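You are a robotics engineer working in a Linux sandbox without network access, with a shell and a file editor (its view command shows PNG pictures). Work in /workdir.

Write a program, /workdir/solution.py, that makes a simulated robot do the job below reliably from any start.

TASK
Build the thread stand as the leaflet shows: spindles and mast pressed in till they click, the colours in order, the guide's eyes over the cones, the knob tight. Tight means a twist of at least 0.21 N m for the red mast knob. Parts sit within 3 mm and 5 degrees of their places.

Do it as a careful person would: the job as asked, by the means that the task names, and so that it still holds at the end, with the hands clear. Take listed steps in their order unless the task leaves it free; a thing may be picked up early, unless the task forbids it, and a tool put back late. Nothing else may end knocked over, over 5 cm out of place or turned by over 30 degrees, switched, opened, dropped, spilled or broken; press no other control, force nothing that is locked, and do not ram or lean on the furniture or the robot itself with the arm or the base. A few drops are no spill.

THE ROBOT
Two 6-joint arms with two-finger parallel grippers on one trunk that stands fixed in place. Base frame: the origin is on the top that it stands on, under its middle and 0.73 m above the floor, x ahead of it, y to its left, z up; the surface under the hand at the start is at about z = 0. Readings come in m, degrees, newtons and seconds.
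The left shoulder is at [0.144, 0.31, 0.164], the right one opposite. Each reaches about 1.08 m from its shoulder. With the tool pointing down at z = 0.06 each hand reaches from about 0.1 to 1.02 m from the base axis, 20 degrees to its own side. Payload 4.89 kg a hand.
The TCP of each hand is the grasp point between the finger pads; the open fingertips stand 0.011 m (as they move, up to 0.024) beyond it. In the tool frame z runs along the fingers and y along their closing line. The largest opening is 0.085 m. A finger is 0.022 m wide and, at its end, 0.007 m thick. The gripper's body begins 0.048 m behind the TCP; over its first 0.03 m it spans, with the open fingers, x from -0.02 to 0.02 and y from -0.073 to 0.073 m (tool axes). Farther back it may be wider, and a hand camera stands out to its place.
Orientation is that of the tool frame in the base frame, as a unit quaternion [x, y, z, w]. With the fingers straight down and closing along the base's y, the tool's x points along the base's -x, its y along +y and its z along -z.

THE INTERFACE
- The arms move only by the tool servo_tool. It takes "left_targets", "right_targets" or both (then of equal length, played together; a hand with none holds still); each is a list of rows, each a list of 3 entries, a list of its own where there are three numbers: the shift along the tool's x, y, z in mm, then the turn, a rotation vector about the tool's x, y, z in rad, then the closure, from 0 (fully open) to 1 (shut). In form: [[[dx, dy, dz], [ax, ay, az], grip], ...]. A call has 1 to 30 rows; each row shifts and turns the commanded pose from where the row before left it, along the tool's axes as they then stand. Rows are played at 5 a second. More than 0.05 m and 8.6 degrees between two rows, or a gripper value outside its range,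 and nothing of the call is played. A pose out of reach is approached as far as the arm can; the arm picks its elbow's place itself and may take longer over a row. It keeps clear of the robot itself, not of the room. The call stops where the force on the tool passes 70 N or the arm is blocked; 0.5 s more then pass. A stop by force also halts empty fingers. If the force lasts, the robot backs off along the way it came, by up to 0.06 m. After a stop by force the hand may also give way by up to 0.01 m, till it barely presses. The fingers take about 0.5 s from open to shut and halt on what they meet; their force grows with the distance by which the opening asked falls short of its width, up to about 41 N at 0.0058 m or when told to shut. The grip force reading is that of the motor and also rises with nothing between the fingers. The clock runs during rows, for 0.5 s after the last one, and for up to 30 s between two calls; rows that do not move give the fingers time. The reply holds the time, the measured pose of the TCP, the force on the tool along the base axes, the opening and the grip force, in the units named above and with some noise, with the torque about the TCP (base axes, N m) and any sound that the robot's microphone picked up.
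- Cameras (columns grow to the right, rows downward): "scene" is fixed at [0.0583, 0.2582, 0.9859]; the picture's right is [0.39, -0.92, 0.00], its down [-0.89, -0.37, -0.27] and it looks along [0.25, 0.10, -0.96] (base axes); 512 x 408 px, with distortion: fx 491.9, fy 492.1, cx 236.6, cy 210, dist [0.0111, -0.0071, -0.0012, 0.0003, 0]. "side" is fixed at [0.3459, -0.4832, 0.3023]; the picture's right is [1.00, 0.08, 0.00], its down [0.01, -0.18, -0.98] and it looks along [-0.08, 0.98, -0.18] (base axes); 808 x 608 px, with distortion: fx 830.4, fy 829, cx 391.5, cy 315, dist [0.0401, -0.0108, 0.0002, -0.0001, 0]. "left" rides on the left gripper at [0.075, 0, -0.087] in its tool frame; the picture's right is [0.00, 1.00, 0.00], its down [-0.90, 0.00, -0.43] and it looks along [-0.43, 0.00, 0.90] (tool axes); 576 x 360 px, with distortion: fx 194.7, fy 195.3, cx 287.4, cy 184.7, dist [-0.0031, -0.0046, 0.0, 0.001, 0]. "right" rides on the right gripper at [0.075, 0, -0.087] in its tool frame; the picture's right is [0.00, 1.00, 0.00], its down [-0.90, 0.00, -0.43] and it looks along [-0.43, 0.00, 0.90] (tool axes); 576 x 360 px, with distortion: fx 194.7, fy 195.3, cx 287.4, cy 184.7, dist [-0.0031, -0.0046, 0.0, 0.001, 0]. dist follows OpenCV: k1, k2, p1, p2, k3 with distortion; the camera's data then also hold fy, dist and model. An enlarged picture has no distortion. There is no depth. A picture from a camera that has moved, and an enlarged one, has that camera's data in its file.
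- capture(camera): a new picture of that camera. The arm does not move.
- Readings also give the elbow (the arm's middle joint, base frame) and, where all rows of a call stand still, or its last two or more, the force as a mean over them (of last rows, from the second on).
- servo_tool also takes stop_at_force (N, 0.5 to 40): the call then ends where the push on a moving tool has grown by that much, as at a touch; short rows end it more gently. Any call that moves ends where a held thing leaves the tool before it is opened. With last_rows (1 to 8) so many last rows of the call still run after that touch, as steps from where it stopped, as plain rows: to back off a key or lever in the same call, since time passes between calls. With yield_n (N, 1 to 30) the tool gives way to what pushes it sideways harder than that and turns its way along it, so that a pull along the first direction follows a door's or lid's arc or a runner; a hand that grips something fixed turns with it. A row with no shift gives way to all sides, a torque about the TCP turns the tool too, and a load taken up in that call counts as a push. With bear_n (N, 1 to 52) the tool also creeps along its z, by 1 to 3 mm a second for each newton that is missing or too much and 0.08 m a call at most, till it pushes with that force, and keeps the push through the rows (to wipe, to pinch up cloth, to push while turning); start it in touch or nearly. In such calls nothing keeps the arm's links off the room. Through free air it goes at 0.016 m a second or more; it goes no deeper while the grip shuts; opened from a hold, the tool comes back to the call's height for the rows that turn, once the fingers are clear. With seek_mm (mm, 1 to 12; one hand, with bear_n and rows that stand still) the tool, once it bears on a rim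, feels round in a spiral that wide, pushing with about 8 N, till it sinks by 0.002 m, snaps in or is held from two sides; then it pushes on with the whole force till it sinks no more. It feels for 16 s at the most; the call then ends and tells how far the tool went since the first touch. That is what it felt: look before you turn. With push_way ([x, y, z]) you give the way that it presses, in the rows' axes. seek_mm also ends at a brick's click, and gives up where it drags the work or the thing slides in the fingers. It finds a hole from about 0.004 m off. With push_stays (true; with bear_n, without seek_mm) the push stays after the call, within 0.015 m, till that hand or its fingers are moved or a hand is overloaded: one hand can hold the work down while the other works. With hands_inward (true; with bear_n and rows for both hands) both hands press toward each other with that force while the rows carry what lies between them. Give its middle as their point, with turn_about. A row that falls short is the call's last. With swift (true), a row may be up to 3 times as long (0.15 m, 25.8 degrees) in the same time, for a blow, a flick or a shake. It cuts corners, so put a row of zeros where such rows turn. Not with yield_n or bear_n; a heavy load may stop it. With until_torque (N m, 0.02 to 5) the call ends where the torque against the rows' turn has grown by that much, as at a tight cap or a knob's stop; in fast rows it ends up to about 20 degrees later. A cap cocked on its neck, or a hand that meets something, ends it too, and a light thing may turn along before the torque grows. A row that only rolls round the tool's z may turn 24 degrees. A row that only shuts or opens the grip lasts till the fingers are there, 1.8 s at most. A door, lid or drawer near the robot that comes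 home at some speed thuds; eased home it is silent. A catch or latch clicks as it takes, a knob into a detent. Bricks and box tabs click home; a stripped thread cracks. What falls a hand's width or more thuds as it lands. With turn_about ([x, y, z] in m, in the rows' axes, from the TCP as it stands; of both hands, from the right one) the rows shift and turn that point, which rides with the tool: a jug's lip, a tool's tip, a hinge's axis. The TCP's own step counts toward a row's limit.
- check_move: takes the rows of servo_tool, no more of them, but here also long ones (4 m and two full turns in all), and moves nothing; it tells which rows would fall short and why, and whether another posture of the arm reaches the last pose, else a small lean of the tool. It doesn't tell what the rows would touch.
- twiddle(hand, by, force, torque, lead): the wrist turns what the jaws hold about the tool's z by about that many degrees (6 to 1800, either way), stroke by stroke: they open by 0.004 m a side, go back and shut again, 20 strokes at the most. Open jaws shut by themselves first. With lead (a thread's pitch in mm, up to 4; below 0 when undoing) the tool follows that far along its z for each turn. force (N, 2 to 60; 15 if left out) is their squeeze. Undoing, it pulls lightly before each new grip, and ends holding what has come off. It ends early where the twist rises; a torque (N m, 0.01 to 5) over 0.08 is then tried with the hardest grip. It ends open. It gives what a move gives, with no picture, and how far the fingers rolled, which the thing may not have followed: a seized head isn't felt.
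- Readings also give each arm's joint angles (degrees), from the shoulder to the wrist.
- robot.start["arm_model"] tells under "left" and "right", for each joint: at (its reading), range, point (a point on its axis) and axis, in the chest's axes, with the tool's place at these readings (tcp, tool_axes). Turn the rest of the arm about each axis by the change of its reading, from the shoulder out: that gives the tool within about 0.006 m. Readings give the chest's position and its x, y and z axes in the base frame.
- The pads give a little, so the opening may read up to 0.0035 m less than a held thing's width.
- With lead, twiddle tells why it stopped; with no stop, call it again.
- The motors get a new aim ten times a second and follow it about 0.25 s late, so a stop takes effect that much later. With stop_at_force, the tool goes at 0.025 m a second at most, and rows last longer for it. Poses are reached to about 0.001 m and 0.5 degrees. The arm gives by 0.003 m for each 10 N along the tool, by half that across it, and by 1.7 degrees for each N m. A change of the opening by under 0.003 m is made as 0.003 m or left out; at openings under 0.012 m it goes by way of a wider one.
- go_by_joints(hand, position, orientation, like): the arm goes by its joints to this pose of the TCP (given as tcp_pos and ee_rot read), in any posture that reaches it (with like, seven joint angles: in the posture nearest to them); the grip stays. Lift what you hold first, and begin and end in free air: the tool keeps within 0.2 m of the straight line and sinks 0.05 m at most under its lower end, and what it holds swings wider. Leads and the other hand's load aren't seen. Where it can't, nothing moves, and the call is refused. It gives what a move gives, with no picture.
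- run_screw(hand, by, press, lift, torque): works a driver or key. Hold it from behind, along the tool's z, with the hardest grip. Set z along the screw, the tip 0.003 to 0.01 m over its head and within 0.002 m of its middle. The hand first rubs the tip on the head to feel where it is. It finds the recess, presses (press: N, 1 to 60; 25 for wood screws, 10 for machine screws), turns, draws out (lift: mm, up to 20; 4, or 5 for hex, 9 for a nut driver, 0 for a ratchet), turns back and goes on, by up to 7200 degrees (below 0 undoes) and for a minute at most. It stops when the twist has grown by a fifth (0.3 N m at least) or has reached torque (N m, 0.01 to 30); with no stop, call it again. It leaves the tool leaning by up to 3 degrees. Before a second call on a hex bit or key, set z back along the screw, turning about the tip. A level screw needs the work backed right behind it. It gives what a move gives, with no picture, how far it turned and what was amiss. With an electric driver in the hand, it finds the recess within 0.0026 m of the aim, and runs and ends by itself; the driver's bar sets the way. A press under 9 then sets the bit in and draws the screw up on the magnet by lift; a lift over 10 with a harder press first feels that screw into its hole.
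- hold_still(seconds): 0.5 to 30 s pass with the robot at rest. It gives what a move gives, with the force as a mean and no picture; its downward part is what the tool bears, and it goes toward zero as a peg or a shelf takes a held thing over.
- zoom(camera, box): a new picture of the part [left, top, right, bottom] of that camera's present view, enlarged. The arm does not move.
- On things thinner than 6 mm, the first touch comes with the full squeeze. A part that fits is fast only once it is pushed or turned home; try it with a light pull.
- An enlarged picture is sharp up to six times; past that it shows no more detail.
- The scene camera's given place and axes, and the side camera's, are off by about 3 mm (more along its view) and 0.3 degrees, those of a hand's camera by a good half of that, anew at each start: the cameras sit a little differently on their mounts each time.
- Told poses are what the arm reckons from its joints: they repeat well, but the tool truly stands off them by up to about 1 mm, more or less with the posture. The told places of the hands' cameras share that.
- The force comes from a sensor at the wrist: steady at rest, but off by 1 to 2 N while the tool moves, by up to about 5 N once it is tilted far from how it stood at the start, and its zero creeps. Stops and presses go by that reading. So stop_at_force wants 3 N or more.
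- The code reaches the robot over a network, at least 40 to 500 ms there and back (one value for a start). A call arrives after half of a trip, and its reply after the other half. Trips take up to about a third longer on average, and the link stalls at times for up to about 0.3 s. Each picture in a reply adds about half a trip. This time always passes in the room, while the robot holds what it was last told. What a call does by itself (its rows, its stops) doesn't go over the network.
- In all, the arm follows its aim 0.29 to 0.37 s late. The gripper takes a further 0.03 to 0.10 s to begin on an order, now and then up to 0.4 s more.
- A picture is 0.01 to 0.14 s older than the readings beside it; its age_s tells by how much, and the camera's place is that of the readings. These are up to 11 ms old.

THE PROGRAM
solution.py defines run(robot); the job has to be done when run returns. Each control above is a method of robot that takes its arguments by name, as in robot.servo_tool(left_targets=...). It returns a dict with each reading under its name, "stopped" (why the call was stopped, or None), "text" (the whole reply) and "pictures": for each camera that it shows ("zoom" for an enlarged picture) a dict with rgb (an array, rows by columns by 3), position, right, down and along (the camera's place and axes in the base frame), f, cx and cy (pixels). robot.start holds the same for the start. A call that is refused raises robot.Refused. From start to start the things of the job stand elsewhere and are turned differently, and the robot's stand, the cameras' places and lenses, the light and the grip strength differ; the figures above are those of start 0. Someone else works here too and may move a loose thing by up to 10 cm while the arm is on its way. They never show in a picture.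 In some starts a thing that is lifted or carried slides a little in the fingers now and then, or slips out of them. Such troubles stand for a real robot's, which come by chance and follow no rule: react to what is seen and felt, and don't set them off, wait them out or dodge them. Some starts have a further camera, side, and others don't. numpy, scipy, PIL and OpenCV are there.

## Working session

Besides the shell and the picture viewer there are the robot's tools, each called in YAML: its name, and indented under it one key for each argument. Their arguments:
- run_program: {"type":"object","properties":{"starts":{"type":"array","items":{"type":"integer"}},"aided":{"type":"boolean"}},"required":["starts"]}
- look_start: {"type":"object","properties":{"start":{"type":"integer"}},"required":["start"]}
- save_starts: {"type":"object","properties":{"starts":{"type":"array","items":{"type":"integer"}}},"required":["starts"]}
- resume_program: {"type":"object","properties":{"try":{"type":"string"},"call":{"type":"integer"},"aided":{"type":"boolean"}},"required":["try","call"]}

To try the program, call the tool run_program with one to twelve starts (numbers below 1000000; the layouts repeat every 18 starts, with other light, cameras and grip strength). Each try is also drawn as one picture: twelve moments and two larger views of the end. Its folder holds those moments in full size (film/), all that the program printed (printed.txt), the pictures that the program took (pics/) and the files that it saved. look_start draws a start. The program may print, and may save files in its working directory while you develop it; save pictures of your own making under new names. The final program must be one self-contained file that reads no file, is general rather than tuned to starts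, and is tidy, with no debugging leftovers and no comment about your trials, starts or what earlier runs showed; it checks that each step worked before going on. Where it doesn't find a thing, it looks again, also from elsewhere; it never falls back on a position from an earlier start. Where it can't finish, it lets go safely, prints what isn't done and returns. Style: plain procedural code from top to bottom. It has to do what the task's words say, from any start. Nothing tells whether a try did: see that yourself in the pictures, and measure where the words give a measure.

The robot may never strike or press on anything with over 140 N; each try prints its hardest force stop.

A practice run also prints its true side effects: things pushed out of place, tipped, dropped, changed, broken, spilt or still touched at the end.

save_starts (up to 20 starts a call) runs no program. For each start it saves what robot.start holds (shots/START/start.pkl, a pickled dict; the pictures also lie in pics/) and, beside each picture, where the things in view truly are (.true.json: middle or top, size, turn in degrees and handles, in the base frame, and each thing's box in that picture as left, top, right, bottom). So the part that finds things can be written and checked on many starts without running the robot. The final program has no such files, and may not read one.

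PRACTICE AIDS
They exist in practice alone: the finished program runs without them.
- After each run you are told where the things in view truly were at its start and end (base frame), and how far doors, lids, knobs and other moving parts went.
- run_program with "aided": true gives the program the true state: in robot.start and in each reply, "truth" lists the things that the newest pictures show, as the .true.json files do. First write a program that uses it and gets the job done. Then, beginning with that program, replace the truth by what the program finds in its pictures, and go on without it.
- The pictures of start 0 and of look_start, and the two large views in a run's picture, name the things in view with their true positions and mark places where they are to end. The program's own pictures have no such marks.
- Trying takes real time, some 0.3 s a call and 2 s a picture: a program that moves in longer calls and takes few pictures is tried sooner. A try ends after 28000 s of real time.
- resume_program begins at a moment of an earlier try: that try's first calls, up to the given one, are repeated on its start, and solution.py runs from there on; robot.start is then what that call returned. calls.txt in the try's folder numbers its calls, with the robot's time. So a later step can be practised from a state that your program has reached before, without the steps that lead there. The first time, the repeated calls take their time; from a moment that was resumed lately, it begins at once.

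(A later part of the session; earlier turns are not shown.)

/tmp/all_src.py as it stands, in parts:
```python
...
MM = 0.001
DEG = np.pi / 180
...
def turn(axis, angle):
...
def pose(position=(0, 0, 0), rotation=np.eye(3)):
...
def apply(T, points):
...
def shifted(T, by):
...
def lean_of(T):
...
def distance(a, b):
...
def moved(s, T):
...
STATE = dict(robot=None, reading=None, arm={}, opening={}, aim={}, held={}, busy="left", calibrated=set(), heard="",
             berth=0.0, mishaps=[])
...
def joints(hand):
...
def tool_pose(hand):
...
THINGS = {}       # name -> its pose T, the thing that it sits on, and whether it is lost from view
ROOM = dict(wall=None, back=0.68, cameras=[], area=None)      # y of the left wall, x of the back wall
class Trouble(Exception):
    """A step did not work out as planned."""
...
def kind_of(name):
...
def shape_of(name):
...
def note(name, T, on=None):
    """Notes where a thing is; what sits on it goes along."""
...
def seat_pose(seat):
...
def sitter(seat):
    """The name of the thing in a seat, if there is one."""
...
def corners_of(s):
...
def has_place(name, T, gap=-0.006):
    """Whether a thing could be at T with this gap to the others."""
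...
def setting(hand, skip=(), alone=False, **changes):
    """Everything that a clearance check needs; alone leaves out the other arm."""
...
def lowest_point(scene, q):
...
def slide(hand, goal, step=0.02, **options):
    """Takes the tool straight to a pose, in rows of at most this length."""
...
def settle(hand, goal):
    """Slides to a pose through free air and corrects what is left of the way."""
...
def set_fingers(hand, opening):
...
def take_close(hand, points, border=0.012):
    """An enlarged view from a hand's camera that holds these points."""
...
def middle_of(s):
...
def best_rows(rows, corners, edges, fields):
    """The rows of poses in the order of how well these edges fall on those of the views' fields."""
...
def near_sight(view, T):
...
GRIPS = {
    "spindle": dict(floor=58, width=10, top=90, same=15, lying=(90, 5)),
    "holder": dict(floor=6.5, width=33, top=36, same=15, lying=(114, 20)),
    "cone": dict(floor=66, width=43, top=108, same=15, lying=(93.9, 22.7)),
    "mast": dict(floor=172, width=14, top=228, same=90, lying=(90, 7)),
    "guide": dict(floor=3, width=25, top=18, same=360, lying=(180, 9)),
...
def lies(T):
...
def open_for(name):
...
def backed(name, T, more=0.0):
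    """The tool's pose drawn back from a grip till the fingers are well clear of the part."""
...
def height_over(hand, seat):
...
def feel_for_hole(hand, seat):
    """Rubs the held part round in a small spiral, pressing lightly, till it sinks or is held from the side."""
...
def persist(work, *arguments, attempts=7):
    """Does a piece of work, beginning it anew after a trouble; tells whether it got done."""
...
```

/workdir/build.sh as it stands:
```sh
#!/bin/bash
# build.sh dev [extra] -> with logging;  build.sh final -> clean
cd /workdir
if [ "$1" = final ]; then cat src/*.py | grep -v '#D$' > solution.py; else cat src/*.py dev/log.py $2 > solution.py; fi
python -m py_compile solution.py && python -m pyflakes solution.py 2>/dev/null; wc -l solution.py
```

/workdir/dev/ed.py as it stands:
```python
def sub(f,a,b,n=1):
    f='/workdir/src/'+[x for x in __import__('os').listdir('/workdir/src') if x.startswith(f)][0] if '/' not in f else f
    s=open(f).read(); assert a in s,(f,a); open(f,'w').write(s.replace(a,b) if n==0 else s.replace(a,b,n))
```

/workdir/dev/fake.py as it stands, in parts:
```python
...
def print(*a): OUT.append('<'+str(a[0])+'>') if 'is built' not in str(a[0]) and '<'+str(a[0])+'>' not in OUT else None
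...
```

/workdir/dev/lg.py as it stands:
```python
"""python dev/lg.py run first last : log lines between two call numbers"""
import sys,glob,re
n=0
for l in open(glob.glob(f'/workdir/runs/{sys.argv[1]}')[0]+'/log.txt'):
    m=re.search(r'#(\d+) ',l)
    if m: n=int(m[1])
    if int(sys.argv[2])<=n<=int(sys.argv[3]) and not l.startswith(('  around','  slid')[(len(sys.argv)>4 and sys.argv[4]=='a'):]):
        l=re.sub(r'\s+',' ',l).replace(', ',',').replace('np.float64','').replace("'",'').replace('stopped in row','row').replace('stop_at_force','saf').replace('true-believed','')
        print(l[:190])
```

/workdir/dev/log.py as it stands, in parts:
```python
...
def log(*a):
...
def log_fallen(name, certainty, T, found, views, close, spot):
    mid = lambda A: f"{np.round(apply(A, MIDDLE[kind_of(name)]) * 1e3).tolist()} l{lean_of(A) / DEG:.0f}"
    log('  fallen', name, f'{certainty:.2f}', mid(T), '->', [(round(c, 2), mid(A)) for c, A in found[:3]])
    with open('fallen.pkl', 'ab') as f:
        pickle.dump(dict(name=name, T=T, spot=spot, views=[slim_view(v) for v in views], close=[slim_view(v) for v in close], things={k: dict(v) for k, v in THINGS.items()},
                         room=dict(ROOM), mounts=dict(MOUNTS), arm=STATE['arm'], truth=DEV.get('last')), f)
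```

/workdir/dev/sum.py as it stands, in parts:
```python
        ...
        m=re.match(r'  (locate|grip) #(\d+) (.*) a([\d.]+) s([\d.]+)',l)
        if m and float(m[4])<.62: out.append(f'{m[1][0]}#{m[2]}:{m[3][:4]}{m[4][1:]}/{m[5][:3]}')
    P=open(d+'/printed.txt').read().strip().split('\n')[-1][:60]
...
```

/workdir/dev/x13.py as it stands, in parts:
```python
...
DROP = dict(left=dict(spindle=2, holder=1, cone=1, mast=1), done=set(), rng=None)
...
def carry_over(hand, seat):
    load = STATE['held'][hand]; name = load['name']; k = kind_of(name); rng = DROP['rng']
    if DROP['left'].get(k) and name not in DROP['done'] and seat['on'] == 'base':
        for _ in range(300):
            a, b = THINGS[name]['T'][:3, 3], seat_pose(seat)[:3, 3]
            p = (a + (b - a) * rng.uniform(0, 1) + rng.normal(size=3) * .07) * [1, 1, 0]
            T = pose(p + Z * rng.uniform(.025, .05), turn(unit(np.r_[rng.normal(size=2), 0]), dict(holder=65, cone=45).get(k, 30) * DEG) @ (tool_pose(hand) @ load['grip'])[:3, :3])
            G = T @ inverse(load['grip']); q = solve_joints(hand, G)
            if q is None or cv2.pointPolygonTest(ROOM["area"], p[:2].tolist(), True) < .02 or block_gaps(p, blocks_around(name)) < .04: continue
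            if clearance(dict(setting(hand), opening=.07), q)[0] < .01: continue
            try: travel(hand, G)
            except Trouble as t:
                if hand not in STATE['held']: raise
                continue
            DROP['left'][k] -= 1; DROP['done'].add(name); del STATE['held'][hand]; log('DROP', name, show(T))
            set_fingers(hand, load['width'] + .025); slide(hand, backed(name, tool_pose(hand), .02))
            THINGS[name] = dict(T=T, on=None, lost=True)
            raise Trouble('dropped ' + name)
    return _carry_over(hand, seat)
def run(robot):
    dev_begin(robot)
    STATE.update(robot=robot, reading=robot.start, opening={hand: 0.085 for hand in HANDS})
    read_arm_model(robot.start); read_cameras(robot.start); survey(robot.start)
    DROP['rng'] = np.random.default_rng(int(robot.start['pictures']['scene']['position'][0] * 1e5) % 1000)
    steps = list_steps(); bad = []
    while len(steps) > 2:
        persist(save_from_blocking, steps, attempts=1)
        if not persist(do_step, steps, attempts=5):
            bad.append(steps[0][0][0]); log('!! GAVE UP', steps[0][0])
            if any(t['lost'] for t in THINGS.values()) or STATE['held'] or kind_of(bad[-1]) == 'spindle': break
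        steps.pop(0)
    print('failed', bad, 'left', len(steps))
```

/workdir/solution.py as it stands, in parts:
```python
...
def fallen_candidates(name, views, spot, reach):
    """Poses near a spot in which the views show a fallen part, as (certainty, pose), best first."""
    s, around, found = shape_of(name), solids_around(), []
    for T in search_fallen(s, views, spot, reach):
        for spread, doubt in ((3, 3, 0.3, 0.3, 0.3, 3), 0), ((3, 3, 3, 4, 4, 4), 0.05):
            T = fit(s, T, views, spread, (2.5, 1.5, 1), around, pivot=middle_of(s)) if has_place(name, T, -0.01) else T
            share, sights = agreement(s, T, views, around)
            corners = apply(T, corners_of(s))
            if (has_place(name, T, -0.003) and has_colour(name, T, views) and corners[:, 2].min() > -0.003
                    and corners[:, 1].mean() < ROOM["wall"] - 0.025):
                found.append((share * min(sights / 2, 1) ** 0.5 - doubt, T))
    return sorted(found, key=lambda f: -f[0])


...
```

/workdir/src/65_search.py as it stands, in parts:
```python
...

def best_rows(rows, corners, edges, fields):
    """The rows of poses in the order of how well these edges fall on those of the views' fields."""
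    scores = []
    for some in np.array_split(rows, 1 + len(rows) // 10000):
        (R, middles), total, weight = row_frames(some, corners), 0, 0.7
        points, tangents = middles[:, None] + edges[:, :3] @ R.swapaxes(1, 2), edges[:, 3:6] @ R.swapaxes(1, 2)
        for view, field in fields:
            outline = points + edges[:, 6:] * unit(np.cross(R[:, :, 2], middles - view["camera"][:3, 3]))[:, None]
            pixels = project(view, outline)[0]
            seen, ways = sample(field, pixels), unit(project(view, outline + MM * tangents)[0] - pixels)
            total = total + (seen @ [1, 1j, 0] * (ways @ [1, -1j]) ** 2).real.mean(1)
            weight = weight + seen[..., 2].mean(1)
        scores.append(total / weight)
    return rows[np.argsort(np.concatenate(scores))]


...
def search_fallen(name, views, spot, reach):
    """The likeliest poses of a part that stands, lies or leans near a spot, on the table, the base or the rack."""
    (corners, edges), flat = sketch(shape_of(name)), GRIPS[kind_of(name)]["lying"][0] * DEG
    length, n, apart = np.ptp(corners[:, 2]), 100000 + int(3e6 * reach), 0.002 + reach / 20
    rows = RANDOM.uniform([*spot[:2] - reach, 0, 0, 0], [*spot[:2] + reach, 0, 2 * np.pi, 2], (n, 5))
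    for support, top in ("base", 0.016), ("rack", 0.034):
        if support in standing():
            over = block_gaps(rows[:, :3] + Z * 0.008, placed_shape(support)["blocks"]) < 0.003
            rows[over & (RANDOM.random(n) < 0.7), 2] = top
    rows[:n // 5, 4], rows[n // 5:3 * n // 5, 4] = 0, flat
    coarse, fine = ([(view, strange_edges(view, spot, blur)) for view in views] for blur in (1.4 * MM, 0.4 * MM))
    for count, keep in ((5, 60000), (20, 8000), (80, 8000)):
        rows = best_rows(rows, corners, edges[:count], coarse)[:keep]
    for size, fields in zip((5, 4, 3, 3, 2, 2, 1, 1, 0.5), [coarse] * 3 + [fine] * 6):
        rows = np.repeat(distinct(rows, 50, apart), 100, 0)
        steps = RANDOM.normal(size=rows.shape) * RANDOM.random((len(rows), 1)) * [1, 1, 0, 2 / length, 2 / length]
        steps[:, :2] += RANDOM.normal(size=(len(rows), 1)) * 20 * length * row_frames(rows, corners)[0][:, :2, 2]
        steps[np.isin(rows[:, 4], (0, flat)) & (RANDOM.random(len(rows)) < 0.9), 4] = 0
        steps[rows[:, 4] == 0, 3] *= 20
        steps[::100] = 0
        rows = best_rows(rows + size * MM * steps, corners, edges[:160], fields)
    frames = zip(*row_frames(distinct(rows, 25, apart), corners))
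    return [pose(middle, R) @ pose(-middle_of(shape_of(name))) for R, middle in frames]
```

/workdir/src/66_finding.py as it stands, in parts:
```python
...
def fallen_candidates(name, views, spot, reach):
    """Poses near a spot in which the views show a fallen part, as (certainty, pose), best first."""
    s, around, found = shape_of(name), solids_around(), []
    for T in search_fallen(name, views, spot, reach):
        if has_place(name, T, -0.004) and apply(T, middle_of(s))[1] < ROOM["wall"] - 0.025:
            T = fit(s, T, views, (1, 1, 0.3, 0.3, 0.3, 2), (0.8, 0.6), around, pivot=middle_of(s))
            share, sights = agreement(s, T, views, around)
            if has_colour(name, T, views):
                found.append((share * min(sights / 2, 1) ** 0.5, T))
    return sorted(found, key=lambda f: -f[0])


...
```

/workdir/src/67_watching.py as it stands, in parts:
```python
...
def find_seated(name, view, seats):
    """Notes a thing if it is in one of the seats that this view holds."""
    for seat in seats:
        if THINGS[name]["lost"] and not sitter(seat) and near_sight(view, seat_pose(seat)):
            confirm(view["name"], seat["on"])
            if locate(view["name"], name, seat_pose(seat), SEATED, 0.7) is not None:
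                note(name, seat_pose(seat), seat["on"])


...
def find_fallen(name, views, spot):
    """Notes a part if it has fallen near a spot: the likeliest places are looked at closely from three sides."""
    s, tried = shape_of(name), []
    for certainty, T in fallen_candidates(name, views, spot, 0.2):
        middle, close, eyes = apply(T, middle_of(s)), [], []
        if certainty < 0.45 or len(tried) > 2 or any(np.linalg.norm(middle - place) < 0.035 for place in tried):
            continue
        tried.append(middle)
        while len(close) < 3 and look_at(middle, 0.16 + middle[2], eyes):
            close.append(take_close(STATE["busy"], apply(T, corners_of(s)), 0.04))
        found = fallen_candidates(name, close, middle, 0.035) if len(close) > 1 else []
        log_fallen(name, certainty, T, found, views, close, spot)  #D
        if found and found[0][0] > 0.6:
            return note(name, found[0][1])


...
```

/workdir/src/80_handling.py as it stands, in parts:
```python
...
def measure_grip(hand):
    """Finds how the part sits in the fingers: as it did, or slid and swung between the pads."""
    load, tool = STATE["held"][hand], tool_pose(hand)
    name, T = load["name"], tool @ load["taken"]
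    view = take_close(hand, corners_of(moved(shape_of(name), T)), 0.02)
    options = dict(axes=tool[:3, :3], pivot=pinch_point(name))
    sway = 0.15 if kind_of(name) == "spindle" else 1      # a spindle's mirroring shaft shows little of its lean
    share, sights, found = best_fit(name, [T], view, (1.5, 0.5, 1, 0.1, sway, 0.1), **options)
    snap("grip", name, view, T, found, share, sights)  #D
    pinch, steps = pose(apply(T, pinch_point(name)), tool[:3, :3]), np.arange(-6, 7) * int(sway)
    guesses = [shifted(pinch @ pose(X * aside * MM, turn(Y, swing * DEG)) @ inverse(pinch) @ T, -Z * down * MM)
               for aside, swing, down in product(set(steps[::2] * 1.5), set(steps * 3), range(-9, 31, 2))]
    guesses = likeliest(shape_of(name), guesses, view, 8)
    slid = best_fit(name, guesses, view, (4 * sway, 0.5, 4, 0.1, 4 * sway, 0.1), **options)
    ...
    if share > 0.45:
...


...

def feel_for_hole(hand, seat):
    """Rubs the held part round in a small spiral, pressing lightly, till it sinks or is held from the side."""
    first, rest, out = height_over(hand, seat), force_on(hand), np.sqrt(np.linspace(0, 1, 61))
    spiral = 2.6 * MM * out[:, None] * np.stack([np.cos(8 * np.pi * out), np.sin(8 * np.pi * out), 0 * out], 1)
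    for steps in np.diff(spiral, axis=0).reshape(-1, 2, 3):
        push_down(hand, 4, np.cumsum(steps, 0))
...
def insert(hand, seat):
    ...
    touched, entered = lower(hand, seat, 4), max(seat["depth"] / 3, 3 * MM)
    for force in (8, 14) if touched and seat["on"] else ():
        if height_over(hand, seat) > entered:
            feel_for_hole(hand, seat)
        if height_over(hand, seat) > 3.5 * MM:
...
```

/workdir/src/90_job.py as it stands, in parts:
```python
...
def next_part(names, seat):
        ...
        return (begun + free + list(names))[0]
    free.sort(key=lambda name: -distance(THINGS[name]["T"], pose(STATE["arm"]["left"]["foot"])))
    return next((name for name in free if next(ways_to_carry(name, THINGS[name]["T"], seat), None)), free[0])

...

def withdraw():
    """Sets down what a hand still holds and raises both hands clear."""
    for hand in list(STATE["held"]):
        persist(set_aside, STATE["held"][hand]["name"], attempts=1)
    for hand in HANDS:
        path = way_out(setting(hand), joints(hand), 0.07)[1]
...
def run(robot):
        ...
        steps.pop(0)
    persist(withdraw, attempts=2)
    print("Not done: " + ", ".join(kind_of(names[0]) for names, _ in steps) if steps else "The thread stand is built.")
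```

```bash
cd /workdir && cat > /tmp/e.py <<'E'
exec(open('dev/ed.py').read())
sub('65','''def best_rows(rows, corners, edges, fields):
    """The rows of poses in the order of how well these edges fall on those of the views' fields."""''','''def best_rows(rows, corners, edges, fields, flat):
    """The rows in the order of how well these edges fall on those of the fields; to stand or lie flat is likelier."""''')
sub('65','scores.append(total / weight)','scores.append(total / weight * np.where(np.isin(some[:, 4], (0, flat)), 1.12, 1))')
sub('65','edges[:count], coarse)','edges[:count], coarse, flat)')
sub('65','edges[:160], fields)','edges[:160], fields, flat)')
sub('66','''                found.append((share * min(sights / 2, 1) ** 0.5, T))''','''                propped = min(lean_of(T), abs(lean_of(T) - GRIPS[kind_of(name)]["lying"][0] * DEG)) > DEG
                found.append((share * min(sights / 2, 1) ** 0.5 - 0.06 * propped, T))''')
sub('67','found[0][0] > 0.6','found[0][0] > 0.54')
E
python /tmp/e.py;  export OMP_NUM_THREADS=1 OPENBLAS_NUM_THREADS=1; (python dev/fa3.py 026 c 0 1 2 3 5 8 30 31 34 35 > /tmp/f1.txt 2>&1 & python dev/fa3.py 026 c 55 56 63 73 74 32 33 59 62 > /tmp/f2.txt 2>&1; wait); cat /tmp/f1.txt /tmp/f2.txt;  (python dev/fa3.py 026 w 0 1 3 5 30 31 34 35 > /tmp/f1.txt 2>&1 & python dev/fa3.py 026 w 54 56 63 73 74 57 59 > /tmp/f2.txt 2>&1; wait); cat /tmp/f1.txt /tmp/f2.txt
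```

```text
0 T 0.65 [0,4,-1] -0 | 0.53 [4,4,-1] -0 5s
1 T 0.79 [0,0,0] -1 | 0.65 [-1,3,0] -1 5s
2 T 0.71 [1,1,-3] 3 | 0.56 [-1,5,-3] 3 5s
3 T 0.76 [0,0,1] -2 | 0.59 [-2,4,1] -2 5s
5 T 0.64 [0,0,1] -3 | 0.55 [1,-3,1] -3 5s
8 T 0.66 [0,0,2] -4 | 0.57 [4,2,-3] 3 5s
30 T 0.75 [-1,-1,0] -0 | 0.58 [2,2,0] -0 5s
31 T 0.62 [1,-2,0] -0 | 0.57 [-1,2,0] -0 5s
34 T 0.61 [0,1,0] -0 | 0.55 [0,-3,0] -0 5s
35 T 0.94 [0,0,-1] 0 | 0.51 [-2,-3,0] 0 5s
55 T 0.67 [0,0,1] -0 | 0.50 [1,3,4] -6 5s
56 T 0.65 [0,0,1] -0 | 0.46 [-3,0,0] -0 4s
63 T 0.55 [1,2,0] -0 | 0.51 [0,0,3] -4 5s
73 T 0.83 [1,1,0] -0 | 0.72 [4,1,0] -0 4s
74 T 0.74 [-1,0,-2] 2 | 0.73 [0,1,-1] 1 5s
32 f 0.62 false | 0.59 false 5s
33 f 0.34 false | 0.28 false 5s
59 f 0.47 false | 0.34 false 4s
62 f 0.44 false | 0.38 false 5s
0 T 0.74 [2,6,0] -0 | 0.60 [12,5,0] -0 | 0.58 [-11,8,0] -0 9s
1 T 0.74 [4,6,-3] 3 | 0.65 [10,-5,-3] 3 | 0.58 [-2,17,-3] 3 8s
3 T 0.82 [4,6,-3] 3 | 0.72 [9,-5,-3] 3 | 0.67 [-1,16,-3] 3 7s
5 T 0.58 [4,2,-3] 3 | 0.44 [1,7,12] -17 | 0.44 [10,-8,-3] 3 8s
30 T 0.84 [-2,0,0] -0 | 0.64 [6,9,0] -0 | 0.56 [-10,-9,0] -0 8s
31 T 0.77 [1,-3,0] -0 | 0.59 [-1,-8,22] -31 | 0.57 [13,2,0] -0 8s
34 T 0.66 [-1,-2,0] -0 | 0.48 [4,-6,16] -22 | 0.44 [-14,-14,23] -34 7s
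35 T 0.93 [0,-1,-1] 0 | 0.69 [4,7,-1] 1 | 0.48 [-5,-10,0] 0 8s
54 f 0.47 [1,-2,0] -0 | 0.46 [37,-4,0] -0 | 0.45 [8,6,0] -0 8s
56 T 0.55 [1,-2,0] -22 | 0.52 [1,-2,0] -0 | 0.49 [7,-4,16] -22 6s
63 T 0.47 [8,7,0] -0 | 0.47 [1,-2,0] -0 | 0.39 [11,-5,26] -39 8s
73 T 0.65 [1,-2,0] -0 | 0.57 [2,1,0] -21 | 0.52 [-9,2,0] -0 8s
74 T 0.55 [-1,2,4] -5 | 0.50 false | 0.48 [4,2,4] 16 8s
57 f 0.59 [2,0,7] -9 | 0.53 false | 0.50 false 6s
59 f 0.50 false | 0.35 false | 0.26 false 6s
```

```bash
cd /workdir && python dev/fa.py 026 32 59 0
```

```text
(no output)
```

View /workdir/v/a.png

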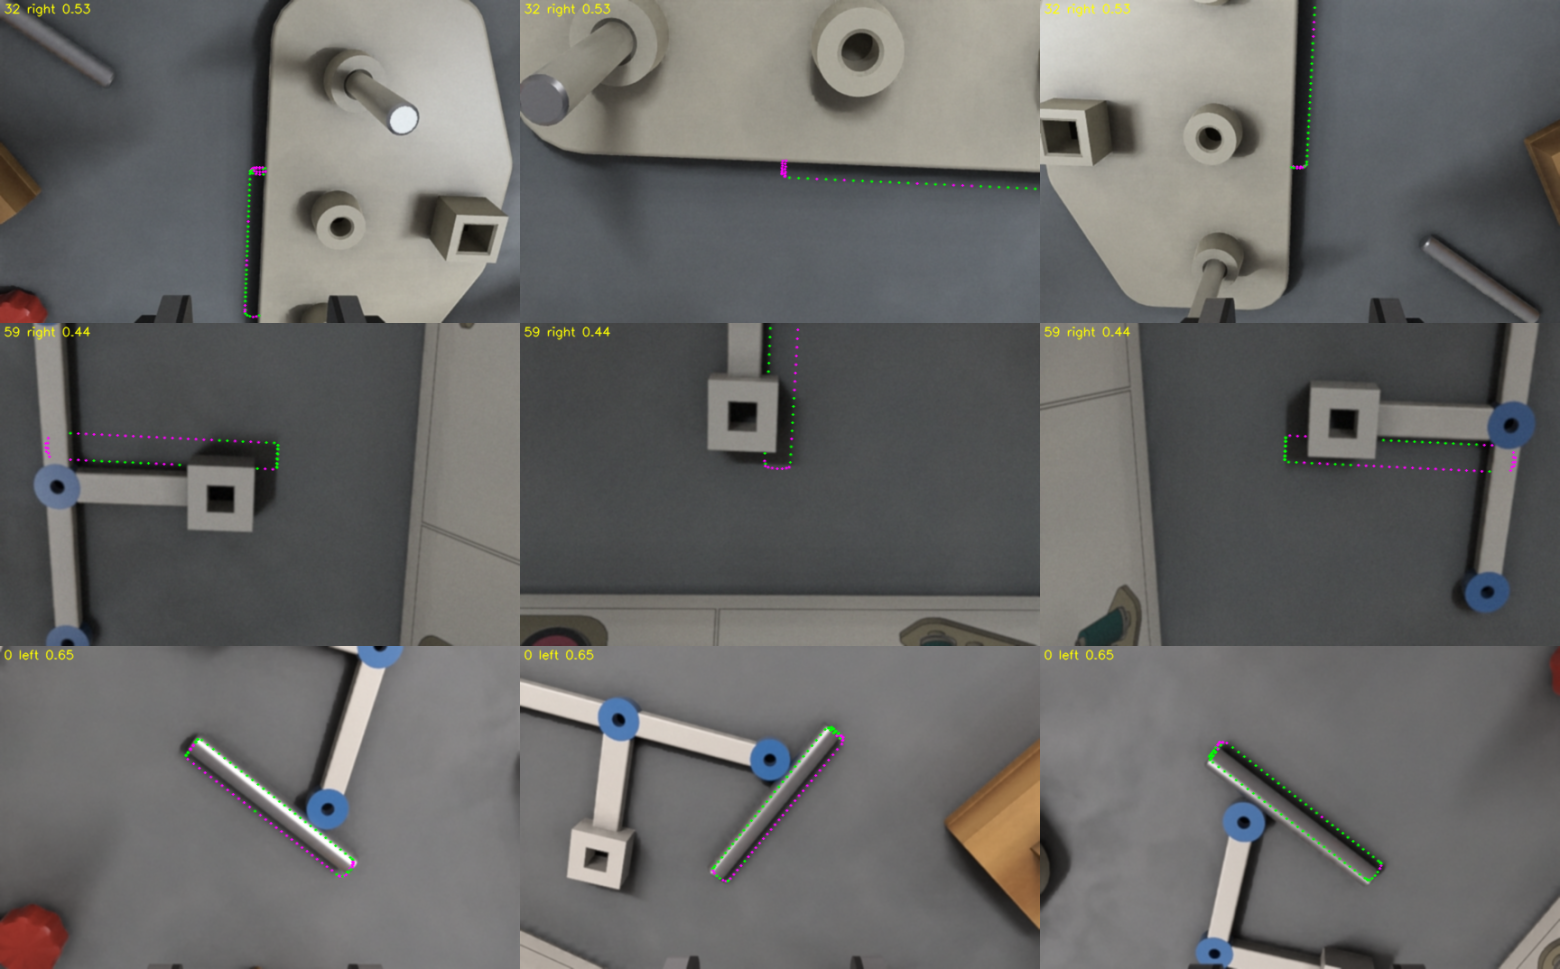

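```bash
cd /workdir && cat > /tmp/e.py <<'E'
exec(open('dev/ed.py').read())
sub('66','min(sights / 2, 1) ** 0.5 - 0.06','min(sights / 2.5, 1) - 0.06')
sub('66','has_place(name, T, -0.004)','has_place(name, T, -0.003)')
E
python /tmp/e.py; python dev/lg.py 026_start49 190 203 | cut -c1-150; echo; python dev/lg.py 026_start49 545 590 | cut -c1-140 | tail -28; echo; grep -n "fallen\|!!\|== step\|way" runs/026_start52/log.txt | tail -12 | cut -c1-150
```

```text
 #191 t338 r n6 [429.5,157.3,152.7] F [-0.8,-2.1,0.1] w27.6 
 locate #193 spindle 2 a0.57 s1.00 (381.9,173.3,16.4) y-65.1 l87.6 d[1.3,-3.1,-0.0,-0.0,-0.0,-0.1] 
 locate #194 spindle 2 a0.66 s1.00 (382.0,173.2,16.3) y-65.1 l87.6 d[0.1,-0.0,-0.1,0.0,0.0,0.1] 
 #195 t340 r n4 [417.3,144.1,92.2] F [-1.3,-1.1,1.6] w27.6 
 locate #196 spindle 2 a0.57 s1.00 (382.3,172.8,16.3) y-65.0 l87.6 d[0.3,-0.4,-0.1,0.0,0.0,0.1] 
 #197 t343 r n11 {saf: 5} [405.3,136.5,40.1] F [-1.7,-1.0,0.4] w27.6 
 #198 t344 r n1 [405.2,136.8,40.3] F [-1.6,-0.7,0.5] w27.6 
 #199 t346 r n6 {saf: 3} [405.2,136.5,35.4] F [-1.2,-1.3,0.6] w27.6 
 #200 t347 r n1 [405.2,136.6,35.4] F [-0.8,-1.3,0.8] w0.0 
 #201 t348 r n1 [405.2,136.6,35.4] F [-1.0,-1.2,0.7] w28.0 
 #202 t350 r n3 [417.0,144.8,87.6] F [-1.3,-1.1,0.0] w28.0 
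!! trouble the fingers did not close on the spindle 2 as they should 

 #558 t1023 l n6 [402.4,138.0,168.9] F [0.2,0.0,-1.4] w27.6 
 #560 t1027 l n14 [402.2,137.8,168.5] F [-0.1,-0.1,-1.2] w27.6 
 #562 t1033 l n26 [402.0,137.8,168.5] F [-0.2,-0.7,-1.6] w27.6 
 fallen spindle 2 0.82 [403.0,138.0,5.0] l90 -> [((0.48),[403.0,136.0,4.0] l90),((0.45),[404.0,125.0,14.0] l102),((0.43),[402.0,138.0,21.0] 
 #564 t1041 l n5 [394.2,144.8,259.5] F [-0.1,-0.3,-2.1] w27.6 
 #566 t1045 l n14 [394.2,144.7,259.1] F [-0.4,-0.5,-2.1] w27.6 
 #568 t1050 l n14 [394.2,144.8,259.0] F [-0.2,-0.6,-1.4] w27.6 
 fallen spindle 2 0.57 [394.0,145.0,50.0] l48 -> [((0.62),[402.0,137.0,3.0] l90),((0.57),[402.0,137.0,4.0] l90),((0.49),[401.0,135.0,21.0] l
== step spindle 2 
 way spindle 2 left tilt 65 [True,True,True,True] 
 #571 t1068 l n30 [416.3,111.6,188.0] F [-0.9,0.7,-1.7] w27.6 
 #572 t1071 l n9 [419.8,102.0,146.7] F [-1.1,0.6,-2.3] w27.6 
 locate #574 spindle 2 a0.64 s0.88 (382.2,176.4,2.7) y126.4 l90.0 d[0.4,-0.6,0.0,0.0,0.0,-0.1] 
 #575 t1073 l n4 [405.4,131.1,76.2] F [-1.1,0.8,-1.4] w27.6 
 locate #576 spindle 2 a0.65 s0.87 (381.5,176.3,2.8) y126.6 l90.0 d[-0.7,-0.2,0.1,0.0,0.0,0.4] 
 #577 t1074 l n1 [404.6,130.4,76.4] F [-1.0,0.4,-2.0] w27.6 
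 #578 t1077 l n11 {saf: 5} [394.1,150.8,27.6] F [-0.7,0.3,-1.8] w27.6 
 #579 t1078 l n1 [394.1,150.6,27.8] F [-1.1,0.5,-2.0] w27.6 
 #580 t1079 l n5 {saf: 3} [394.1,151.0,26.6] F [-0.7,0.4,-1.6] w27.6 [row 4 (left hand): FORCE] 
 TRUE steel spindle [0.402,0.133,0.007] -152.0 87 
 #581 t1080 l n1 [394.1,150.8,27.0] F [-0.8,0.2,-0.3] w10.0 
 TRUE steel spindle [0.402,0.134,0.047] -152.0 87 
 #582 t1082 l n5 [394.0,150.8,66.6] F [-1.1,0.8,-3.1] w10.0 
 grip #583 spindle 2 a0.68 s0.88 (380.6,175.5,43.7) y122.2 l90.1 d[-0.3,-0.4,1.3,0.0,0.0,0.0] 
 accept [0,-2,8,0,0,0] 
 HELD spindle 2  [-0.0,0.0,-3.0] tilt true 87 believed 90.3 
!! trouble there is no way to move the spindle 2 
!! GAVE UP (spindle 1,spindle 2,spindle 3) 

327:!! trouble the spindle 3 is nowhere to be seen
344:  fallen spindle 3 0.75 [181.0, 181.0, 21.0] l90 -> [(np.float64(0.61), '[184.0, 182.0, 22.0] l92'), (np.float64(0.57), '[184.0, 182.0, 20.0] l91'
345:== step spindle 2
346:  way spindle 2 left tilt 15 [True, True, True, True]
354:  way spindle 2 left tilt 15 [True, True, True, True]
375:!! trouble dropped spindle 2
396:  fallen spindle 2 0.66 [156.0, 250.0, 20.0] l109 -> [(np.float64(0.54), '[157.0, 251.0, 18.0] l73'), (np.float64(0.5), '[157.0, 251.0, 19.0] l74'
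401:  fallen spindle 2 0.58 [-105.0, 185.0, 77.0] l24 -> [(np.float64(0.3), '[-97.0, 259.0, 5.0] l90'), (np.float64(0.3), '[-97.0, 247.0, 5.0] l90'), 
410:  fallen spindle 2 0.50 [-87.0, 31.0, 8.0] l94 -> [(np.float64(0.38), '[-69.0, 41.0, 58.0] l27'), (np.float64(0.36), '[-76.0, 35.0, 43.0] l26'), (
414:== step spindle 2
421:!! trouble the spindle 2 did not click
422:!! GAVE UP ('spindle 1', 'spindle 2', 'spindle 3')
```

```bash
cd /workdir && sed -n 409,422p runs/026_start52/log.txt | cut -c1-170; sed -n 345,353p runs/026_start52/log.txt | cut -c1-120
```

```text
    #464 t890 r n4  [137.4, -130.1, 500.2] F [0.9, 0.7, -0.3] w34.9 
  fallen spindle 2 0.50 [-87.0, 31.0, 8.0] l94 -> [(np.float64(0.38), '[-69.0, 41.0, 58.0] l27'), (np.float64(0.36), '[-76.0, 35.0, 43.0] l26'), (np.float64(0.36), '[-80.
    #465 t901 l n15  [219.7, 106.6, 225.1] F [-1.2, 1.2, -1.2] w34.9 
  locate #467 base a0.92 s0.99 (235.4,209.9,0.4) y-89.2 l0.0 d[0.2, -0.0, 0.4, 0.0, -0.0, -0.0]
  locate #468 spindle 2 a1.00 s0.84 (210.5,141.6,16.1) y-89.3 l0.8 d[-1.2, 0.0, -0.3, -0.0, -0.8, -0.0]
== step spindle 2
    #469 t904 l n5  [209.0, 143.3, 158.0] F [-0.6, 1.1, -1.7] w34.9 
  locate #470 base a0.76 s0.97 (235.3,210.1,0.5) y-89.3 l0.0 d[-0.1, 0.2, 0.5, -0.0, -0.0, -0.0]
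    #471 t905 l n1  [209.3, 143.8, 157.6] F [-0.9, 1.2, -1.6] w0.0 
    #472 t906 l n1  [209.3, 143.5, 138.9] F [-1.0, 1.4, -1.2] w0.0 
    #473 t908 l n6 {'stop_at_force': 4} [209.3, 143.7, 128.6] F [-0.9, 1.6, -1.4] w0.0 
    #474 t909 l n2  [209.0, 143.9, 163.1] F [-1.0, 1.6, -1.7] w0.0 
!! trouble the spindle 2 did not click
!! GAVE UP ('spindle 1', 'spindle 2', 'spindle 3')
== step spindle 2
  way spindle 2 left tilt 15 [True, True, True, True]
    #400 t792 l n6  [297.8, 209.3, 169.4] F [0.8, 1.6, -1.1] w85.3 
  locate #401 base a0.98 s0.99 (235.3,209.7,0.8) y-89.2 l0.0 d[-0.4, -0.0, 0.8, -0.0, -0.0, 0.1]
    #403 t795 l n5  [331.4, 209.5, 263.8] F [0.8, 1.9, -1.7] w85.3 
  locate #404 base a0.99 s0.99 (235.3,209.8,0.7) y-89.2 l0.0 d[-0.0, 0.1, 0.7, -0.0, -0.0, -0.0]
    #406 t797 l n5  [382.9, 209.5, 176.6] F [3.1, 2.9, -1.6] w85.3 
  locate #407 base a0.89 s0.99 (235.2,209.9,0.4) y-89.2 l0.1 d[-0.1, 0.1, 0.4, -0.0, 0.1, 0.0]
mount left 3 [ 2.43  0.38  2.28  0.01  0.03 -0.34]
```

```bash
cd /workdir && grep -n "locate.*spindle.* l\(89\|9[01]\)" runs/026_start51/log.txt | cut -c1-90 | sed -n '1p;2p;3p;4p;5p;6p;7p;8p;9p;10p'; sed -n 343,385p runs/026_start51/log.txt | grep -v "around\|slid" | cut -c1-140
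```

```text
123:  locate #86 spindle 3 a0.74 s1.00 (227.7,81.3,5.3) y-130.5 l90.2 d[0.1, -2.1, -0.0, 0
125:  locate #88 spindle 3 a0.83 s1.00 (226.6,83.0,5.5) y-131.8 l90.2 d[-1.2, 1.7, 0.2, -0
299:  locate #228 spindle 2 a0.68 s1.00 (261.4,284.0,4.6) y-154.7 l90.0 d[0.2, -0.4, -0.1,
301:  locate #230 spindle 2 a0.60 s1.00 (260.6,285.6,4.6) y-157.1 l90.0 d[-0.8, 1.6, -0.0,
327:  locate #245 spindle 2 a0.69 s1.00 (202.1,308.6,5.8) y172.2 l90.2 d[0.2, -0.3, 0.3, 0
335:  locate #249 spindle 2 a0.67 s1.00 (204.3,307.5,5.8) y170.8 l90.2 d[2.2, -1.1, -0.0, 
336:  locate #250 spindle 2 a0.69 s1.00 (204.7,307.5,6.0) y170.6 l90.2 d[0.4, 0.0, 0.3, 0.
338:  locate #252 spindle 2 a0.73 s0.75 (204.3,308.0,6.4) y171.2 l90.2 d[-0.4, 0.5, 0.4, -
      TRUE steel spindle [0.24, 0.285, 0.045] -121.0 90
    #257 t417 r n4  [274.9, 263.7, 64.0] F [-0.2, 2.0, 0.4] w9.9 
  grip #258 spindle 2 a0.92 s1.00 (204.3,308.0,44.5) y-135.4 l90.0 d[0.1, 0.0, -1.2, 0.0, 0.0, -0.0]
      HELD spindle 2 true-believed [-2.0, 1.0, 1.0] tilt true 90 believed 90.0
    #259 t419 l n4  [168.6, 15.0, 639.7] F [0.6, 1.1, -0.7] w27.5 
      TRUE steel spindle [0.092, 0.257, 0.123] 44.0 1
    #261 t426 r n30  [108.3, 245.3, 163.9] F [-0.1, 1.4, 0.6] w9.9 
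      TRUE steel spindle [0.092, 0.257, 0.11] 44.0 1
    #262 t426 r n1  [108.2, 245.7, 151.6] F [0.0, 1.6, 0.7] w9.9 
  locate #264 knob a0.89 s1.00 (181.3,411.5,-0.1) y12.1 l0.0 d[-1.8, -0.2, -0.1, 0.0, -0.0, 4.8]
  grip #265 spindle 2 a0.90 s1.00 (91.7,255.5,67.5) y148.1 l0.1 d[-0.6, 0.2, -0.7, 0.0, 0.0, -0.0]
      HELD spindle 2 true-believed [0.0, 2.0, -2.0] tilt true 1 believed 0.1
  locate #266 base a0.97 s0.08 (136.4,197.9,0.0) y147.9 l0.0 d[-0.0, -0.1, 0.0, 0.0, -0.0, -0.1]
      TRUE steel spindle [0.092, 0.257, 0.082] 44.0 1
    #267 t428 r n2  [108.5, 245.5, 123.6] F [-0.4, 1.8, 0.7] w9.9 
  locate #268 base a0.91 s0.10 (136.2,198.0,-0.0) y148.0 l0.0 d[-0.2, 0.0, -0.0, -0.0, -0.0, 0.0]
  grip #269 spindle 2 a0.98 s1.00 (91.7,255.9,40.6) y148.0 l0.2 d[-1.1, 0.7, 0.4, 0.0, 0.0, -0.0]
      HELD spindle 2 true-believed [0.0, 1.0, -4.0] tilt true 1 believed 0.2
      TRUE steel spindle [0.093, 0.256, 0.078] 44.0 1
    #270 t430 r n1  [108.9, 244.8, 119.6] F [-0.1, 1.8, 0.8] w9.9 
      TRUE steel spindle [0.092, 0.255, 0.062] 44.0 0
    #271 t432 r n12 {'stop_at_force': 4} [108.5, 244.9, 103.6] F [0.0, 2.5, 2.6] w9.9 ['stopped in row 9 (right hand): FORCE']
  lowered to 5.2
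    #272 t433 r n5 {'stop_at_force': 8} [109.1, 245.0, 102.5] F [0.5, 1.7, 0.7] w9.9 ['heard: snap', 'stopped in row 4 (right hand): FORCE']
  lowered to 4.2
    #273 t435 r n5 {'stop_at_force': 14} [109.2, 245.0, 102.5] F [0.0, 1.6, 2.0] w9.9 ['stopped in row 5 (right hand): FORCE']
  lowered to 4.2
    #274 t436 r n1  [108.4, 244.6, 102.3] F [-0.1, 1.6, 1.2] w27.5 
    #275 t438 r n4  [146.5, 221.1, 147.5] F [0.1, 1.8, 0.7] w27.5 
  locate #276 base a0.86 s0.45 (136.2,197.9,-0.3) y147.9 l0.0 d[-0.2, -0.1, -0.3, -0.0, 0.0, -0.1]
  locate #277 spindle 2 a1.00 s0.81 (91.9,255.0,15.4) y147.9 l0.2 d[0.2, 0.1, -0.3, -0.1, 0.1, -0.0]
== step holder 1
  way holder 1 right tilt 0 [True, True, True, True]
    #279 t445 r n11  [321.2, 47.0, 155.9] F [1.1, 0.6, 0.6] w50.7 
```

```bash
cd /workdir && cat > /tmp/e.py <<'E'
exec(open('dev/ed.py').read())
sub('80','''    view = take_close(hand, corners_of(moved(shape_of(name), T)), 0.02)
    options''','''    if lies(T):
        return
    view = take_close(hand, corners_of(moved(shape_of(name), T)), 0.02)
    options''')
sub('67','''        if THINGS[name]["lost"] and not sitter(seat) and near_sight(view, seat_pose(seat)):
''','''        aslant = np.linalg.norm((view["camera"] - seat_pose(seat))[:2, 3]) > 0.04      # from above, a hole looks like a rod
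        if THINGS[name]["lost"] and not sitter(seat) and aslant and near_sight(view, seat_pose(seat)):
''')
sub('66','''        if has_place(name, T, -0.003) and apply(T, middle_of(s))[1] < ROOM["wall"] - 0.025:
''','''        x, y, _ = apply(T, middle_of(s))
        if x > -0.04 and y < ROOM["wall"] - 0.025 and has_place(name, T, -0.003):
''')
sub('80','''def feel_for_hole(hand, seat):''','''def feel_for_hole(hand, seat, radius):''')
sub('80','''    spiral = 2.6 * MM * out[:, None] * np.stack([np.cos(8 * np.pi * out), np.sin(8 * np.pi * out), 0 * out], 1)
    for steps in np.diff(spiral, axis=0).reshape(-1, 2, 3):''','''    spiral = radius * out[:, None] * np.stack([np.cos(8 * np.pi * out), np.sin(8 * np.pi * out), 0 * out], 1)
    for steps in np.diff(np.vstack([spiral, spiral[-1] / 2, spiral[0]]), axis=0).reshape(-1, 2, 3):''')
sub('80','''    for force in (8, 14) if touched and seat["on"] else ():
        if height_over(hand, seat) > entered:
            feel_for_hole(hand, seat)''','''    for force, radius in ((8, 2.6 * MM), (14, 4.5 * MM)) if touched and seat["on"] else ():
        if height_over(hand, seat) > entered:
            feel_for_hole(hand, seat, radius)''')
sub('90','''    free.sort(key=lambda name: -distance(THINGS[name]["T"], pose(STATE["arm"]["left"]["foot"])))
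''','''    free.sort(key=lambda name: -distance(THINGS[name]["T"], pose(STATE["arm"]["left"]["foot"])) - lies(THINGS[name]["T"]))
''')
sub('90','''def withdraw():
    """Sets down what a hand still holds and raises both hands clear."""
    for hand in list(STATE["held"]):
        persist(set_aside, STATE["held"][hand]["name"], attempts=1)
''','''def put_down(hand):
    """Lowers what a hand holds till it rests on whatever is below, and lets go."""
    name, height = STATE["held"][hand]["name"], lowest_point(setting(hand), joints(hand))
    slide(hand, shifted(tool_pose(hand), -Z * (height + 3 * MM)), 0.005, stop_at_force=4)
    note(name, tool_pose(hand) @ STATE["held"].pop(hand)["grip"])
    set_fingers(hand, open_for(name))
    settle(hand, backed(name, tool_pose(hand)))


def withdraw():
    """Sets down what a hand still holds and raises both hands clear."""
    for hand in list(STATE["held"]):
        if not persist(set_aside, STATE["held"][hand]["name"], attempts=1) and hand in STATE["held"]:
            put_down(hand)
''')
s=open('dev/x13.py').read()
s=s.replace("            raise Trouble('dropped ' + name)","            DROP[name] = T[:3, 2]\n            raise Trouble('dropped ' + name)")
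s=s.replace("def run(robot):","""_find_fallen = find_fallen
def find_fallen(name, views, spot):
    _find_fallen(name, views, spot); T = THINGS[name]['T']
    if kind_of(name) == 'spindle' and not THINGS[name]['lost'] and name in DROP and lies(T):
        if T[:3, 2] @ DROP.pop(name) > 0: note(name, T @ pose(Z * .09, turn(X, np.pi)))
        log('FLIPPED', name)
def run(robot):""").replace("    print('failed'","    persist(withdraw, attempts=2)\n    print('failed'")
open('dev/x13.py','w').write(s)
sub('./dev/log.py',"[(round(c, 2), mid(A)) for c, A in found[:3]])","*[f'{c:.2f} {mid(A)}' for c, A in found[:1]])")
sub('./dev/sum.py',"        if m and float(m[4])<.62:","        if m and (.62 if m[1]=='grip' else .35)*0+.4<float(m[4])<.62:")
E
python /tmp/e.py; ./build.sh dev dev/x13.py
```

```text
2236 solution.py
```

run_program:
  starts: [51,52,53]
  aided: true

```text
start 51: the program ran to its end; ended at 908 s after 592 calls; force stops 0; side effects: none; picture: runs/027_start51/film.png
truly, at the start (base frame, m): thread stand base middle [0.137, 0.199, 0.021], turned 148.0 degrees; black cone holder middle [0.209, -0.009, 0.018], turned 61.0 degrees; pink thread cone middle [0.426, -0.021, 0.054], turned -147.0 degrees; black cone holder middle [0.306, 0.172, 0.018], turned 88.0 degrees; cream thread cone middle [0.113, -0.006, 0.054], turned -56.0 degrees; black cone holder middle [0.322, 0.047, 0.018], turned 39.0 degrees; teal thread cone middle [0.255, -0.105, 0.054], turned -106.0 degrees; white thread guide middle [0.402, 0.245, 0.009], turned -95.0 degrees; steel spindle middle [0.265, 0.383, 0.055], turned -88.0 degrees; steel spindle middle [0.315, 0.385, 0.055], turned -88.0 degrees; steel spindle middle [0.365, 0.387, 0.055],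 turned -88.0 degrees; square mast middle [0.417, 0.389, 0.124], turned -88.0 degrees; red mast knob middle [0.182, 0.413, 0.01], turned -100.0 degrees; spindle block middle [0.34, 0.386, 0.017], turned -88.0 degrees; thread stand leaflet middle [0.579, 0.2, 0.133], turned -90.0 degrees; red drum middle [0.375, -0.2, 0.026], turned -90.0 degrees
truly, at the end (base frame, m): thread stand base middle [0.137, 0.199, 0.021], turned 148.0 degrees; black cone holder middle [0.207, 0.183, 0.052], turned 74.0 degrees; pink thread cone middle [0.207, 0.182, 0.092], turned -119.0 degrees; black cone holder middle [0.15, 0.22, 0.052], turned 100.0 degrees; cream thread cone middle [0.151, 0.22, 0.092], turned -58.0 degrees; black cone holder middle [0.401, 0.018, 0.019], turned 69.0 degrees; teal thread cone middle [0.17, 0.005, 0.054], turned -94.0 degrees; white thread guide middle [0.401, 0.246, 0.009], turned -96.0 degrees; steel spindle middle [0.093, 0.256, 0.061], turned -62.0 degrees; steel spindle middle [0.15, 0.219, 0.061], turned -94.0 degrees; steel spindle middle [0.208, 0.183, 0.061], turned -86.0 degrees; square mast middle [0.418, 0.388, 0.124], turned -88.0 degrees; red mast knob middle [0.182, 0.413, 0.01], turned -100.0 degrees; blue tape roll middle [0.24, -0.2, 0.024], turned -90.0 degrees; red drum middle [0.375, -0.2, 0.026], turned -90.0 degrees; dispenser frame middle [0.262, -0.402, 0.038], turned -90.0 degrees
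dropped spindle 3
dropped spindle 2
dropped holder 1
there is no way to move the holder 1
there is no way to move the holder 1
there is no way to move the holder 1
there is no way to move the holder 1
there is no way to move the holder 1
dropped pink cone
the fingers did not close on the pink cone as they should
the fingers did not close on the pink cone as they should
the fingers did not close on the pink cone as they should
the teal cone did not go in
the teal cone did not go in
the teal cone did not go in
the teal cone did not go in
the teal cone did not go in
failed ['holder 1', 'teal cone'] left 4

start 52: the program ran to its end; ended at 837 s after 592 calls; force stops 0; side effects: none; picture: runs/027_start52/film.png
truly, at the start (base frame, m): thread stand base middle [0.235, 0.209, 0.021], turned -89.0 degrees; black cone holder middle [0.097, 0.065, 0.018], turned -55.0 degrees; pink thread cone middle [0.398, -0.034, 0.054], turned -163.0 degrees; black cone holder middle [0.269, 0.002, 0.018], turned -114.0 degrees; cream thread cone middle [0.112, -0.095, 0.054], turned -61.0 degrees; black cone holder middle [0.399, 0.07, 0.018], turned 104.0 degrees; teal thread cone middle [0.047, 0.172, 0.054], turned 36.0 degrees; white thread guide middle [0.377, 0.212, 0.009], turned -92.0 degrees; steel spindle middle [0.218, 0.375, 0.055], turned -93.0 degrees; steel spindle middle [0.268, 0.372, 0.055], turned -93.0 degrees; steel spindle middle [0.318, 0.369, 0.055], turned -93.0 degrees; square mast middle [0.371, 0.367, 0.124], turned -93.0 degrees; red mast knob middle [0.034, 0.257, 0.01], turned -140.0 degrees; spindle block middle [0.293, 0.371, 0.017], turned -93.0 degrees; thread stand leaflet middle [0.579, 0.2, 0.133], turned -90.0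 degrees; red drum middle [0.375, -0.2, 0.026], turned -90.0 degrees
truly, at the end (base frame, m): thread stand base middle [0.235, 0.209, 0.021], turned -90.0 degrees; black cone holder middle [0.211, 0.277, 0.052], turned -55.0 degrees; pink thread cone middle [0.211, 0.277, 0.092], turned -131.0 degrees; black cone holder middle [0.211, 0.209, 0.052], turned -98.0 degrees; cream thread cone middle [0.212, 0.21, 0.092], turned -60.0 degrees; black cone holder middle [0.211, 0.141, 0.052], turned 84.0 degrees; teal thread cone middle [0.211, 0.14, 0.092], turned 28.0 degrees; white thread guide middle [0.377, 0.212, 0.009], turned -92.0 degrees; steel spindle middle [0.211, 0.209, 0.061], turned -105.0 degrees; steel spindle middle [0.21, 0.277, 0.061], turned 128.0 degrees; steel spindle middle [0.211, 0.141, 0.061], turned -11.0 degrees; square mast middle [0.275, 0.209, 0.13], turned 1.0 degrees; red mast knob middle [0.034, 0.257, 0.01], turned -140.0 degrees; spindle block middle [0.293, 0.371, 0.017], turned -93.0 degrees
dropped spindle 3
dropped spindle 2
the spindle 2 does not sit where it was put
dropped holder 1
the base is not where it was
dropped teal cone
dropped mast
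failed [] left 2

start 53: the program ran to its end; ended at 860 s after 445 calls; force stops 1, the hardest at 75 N; side effects: none; picture: runs/027_start53/film.png
truly, at the start (base frame, m): thread stand base middle [0.31, 0.219, 0.021], turned -90.0 degrees; black cone holder middle [0.065, 0.195, 0.018], turned -176.0 degrees; pink thread cone middle [0.526, -0.038, 0.054], turned -154.0 degrees; black cone holder middle [0.181, 0.167, 0.018], turned -13.0 degrees; cream thread cone middle [0.261, 0.03, 0.054], turned -79.0 degrees; black cone holder middle [0.457, 0.069, 0.018], turned 153.0 degrees; teal thread cone middle [0.369, -0.02, 0.054], turned 14.0 degrees; white thread guide middle [0.456, 0.24, 0.009], turned -77.0 degrees; steel spindle middle [0.237, 0.484, 0.055], turned -99.0 degrees; steel spindle middle [0.286, 0.477, 0.055], turned -99.0 degrees; steel spindle middle [0.336, 0.469, 0.055], turned -99.0 degrees; square mast middle [0.388, 0.461, 0.124], turned -99.0 degrees; red mast knob middle [0.155, 0.315, 0.01], turned 169.0 degrees; spindle block middle [0.311, 0.473, 0.017], turned -99.0 degrees; thread stand leaflet middle [0.631, 0.311, 0.133], turned -90.0 degrees; red drum middle [0.425, -0.15, 0.026], turned -90.0 degrees
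truly, at the end (base frame, m): 
dropped spindle 3
the spindle 2 is not between the fingers
the spindle 2 is not between the fingers
dropped spindle 1
the spindle 3 is not where it was
the spindle 3 is not where it was
the spindle 3 is not where it was
the base is not where it was
the base is not where it was
the base is not where it was
the base is not where it was
the base is not where it was
the right arm did not get through (None)
failed ['spindle 1'] left 10
```

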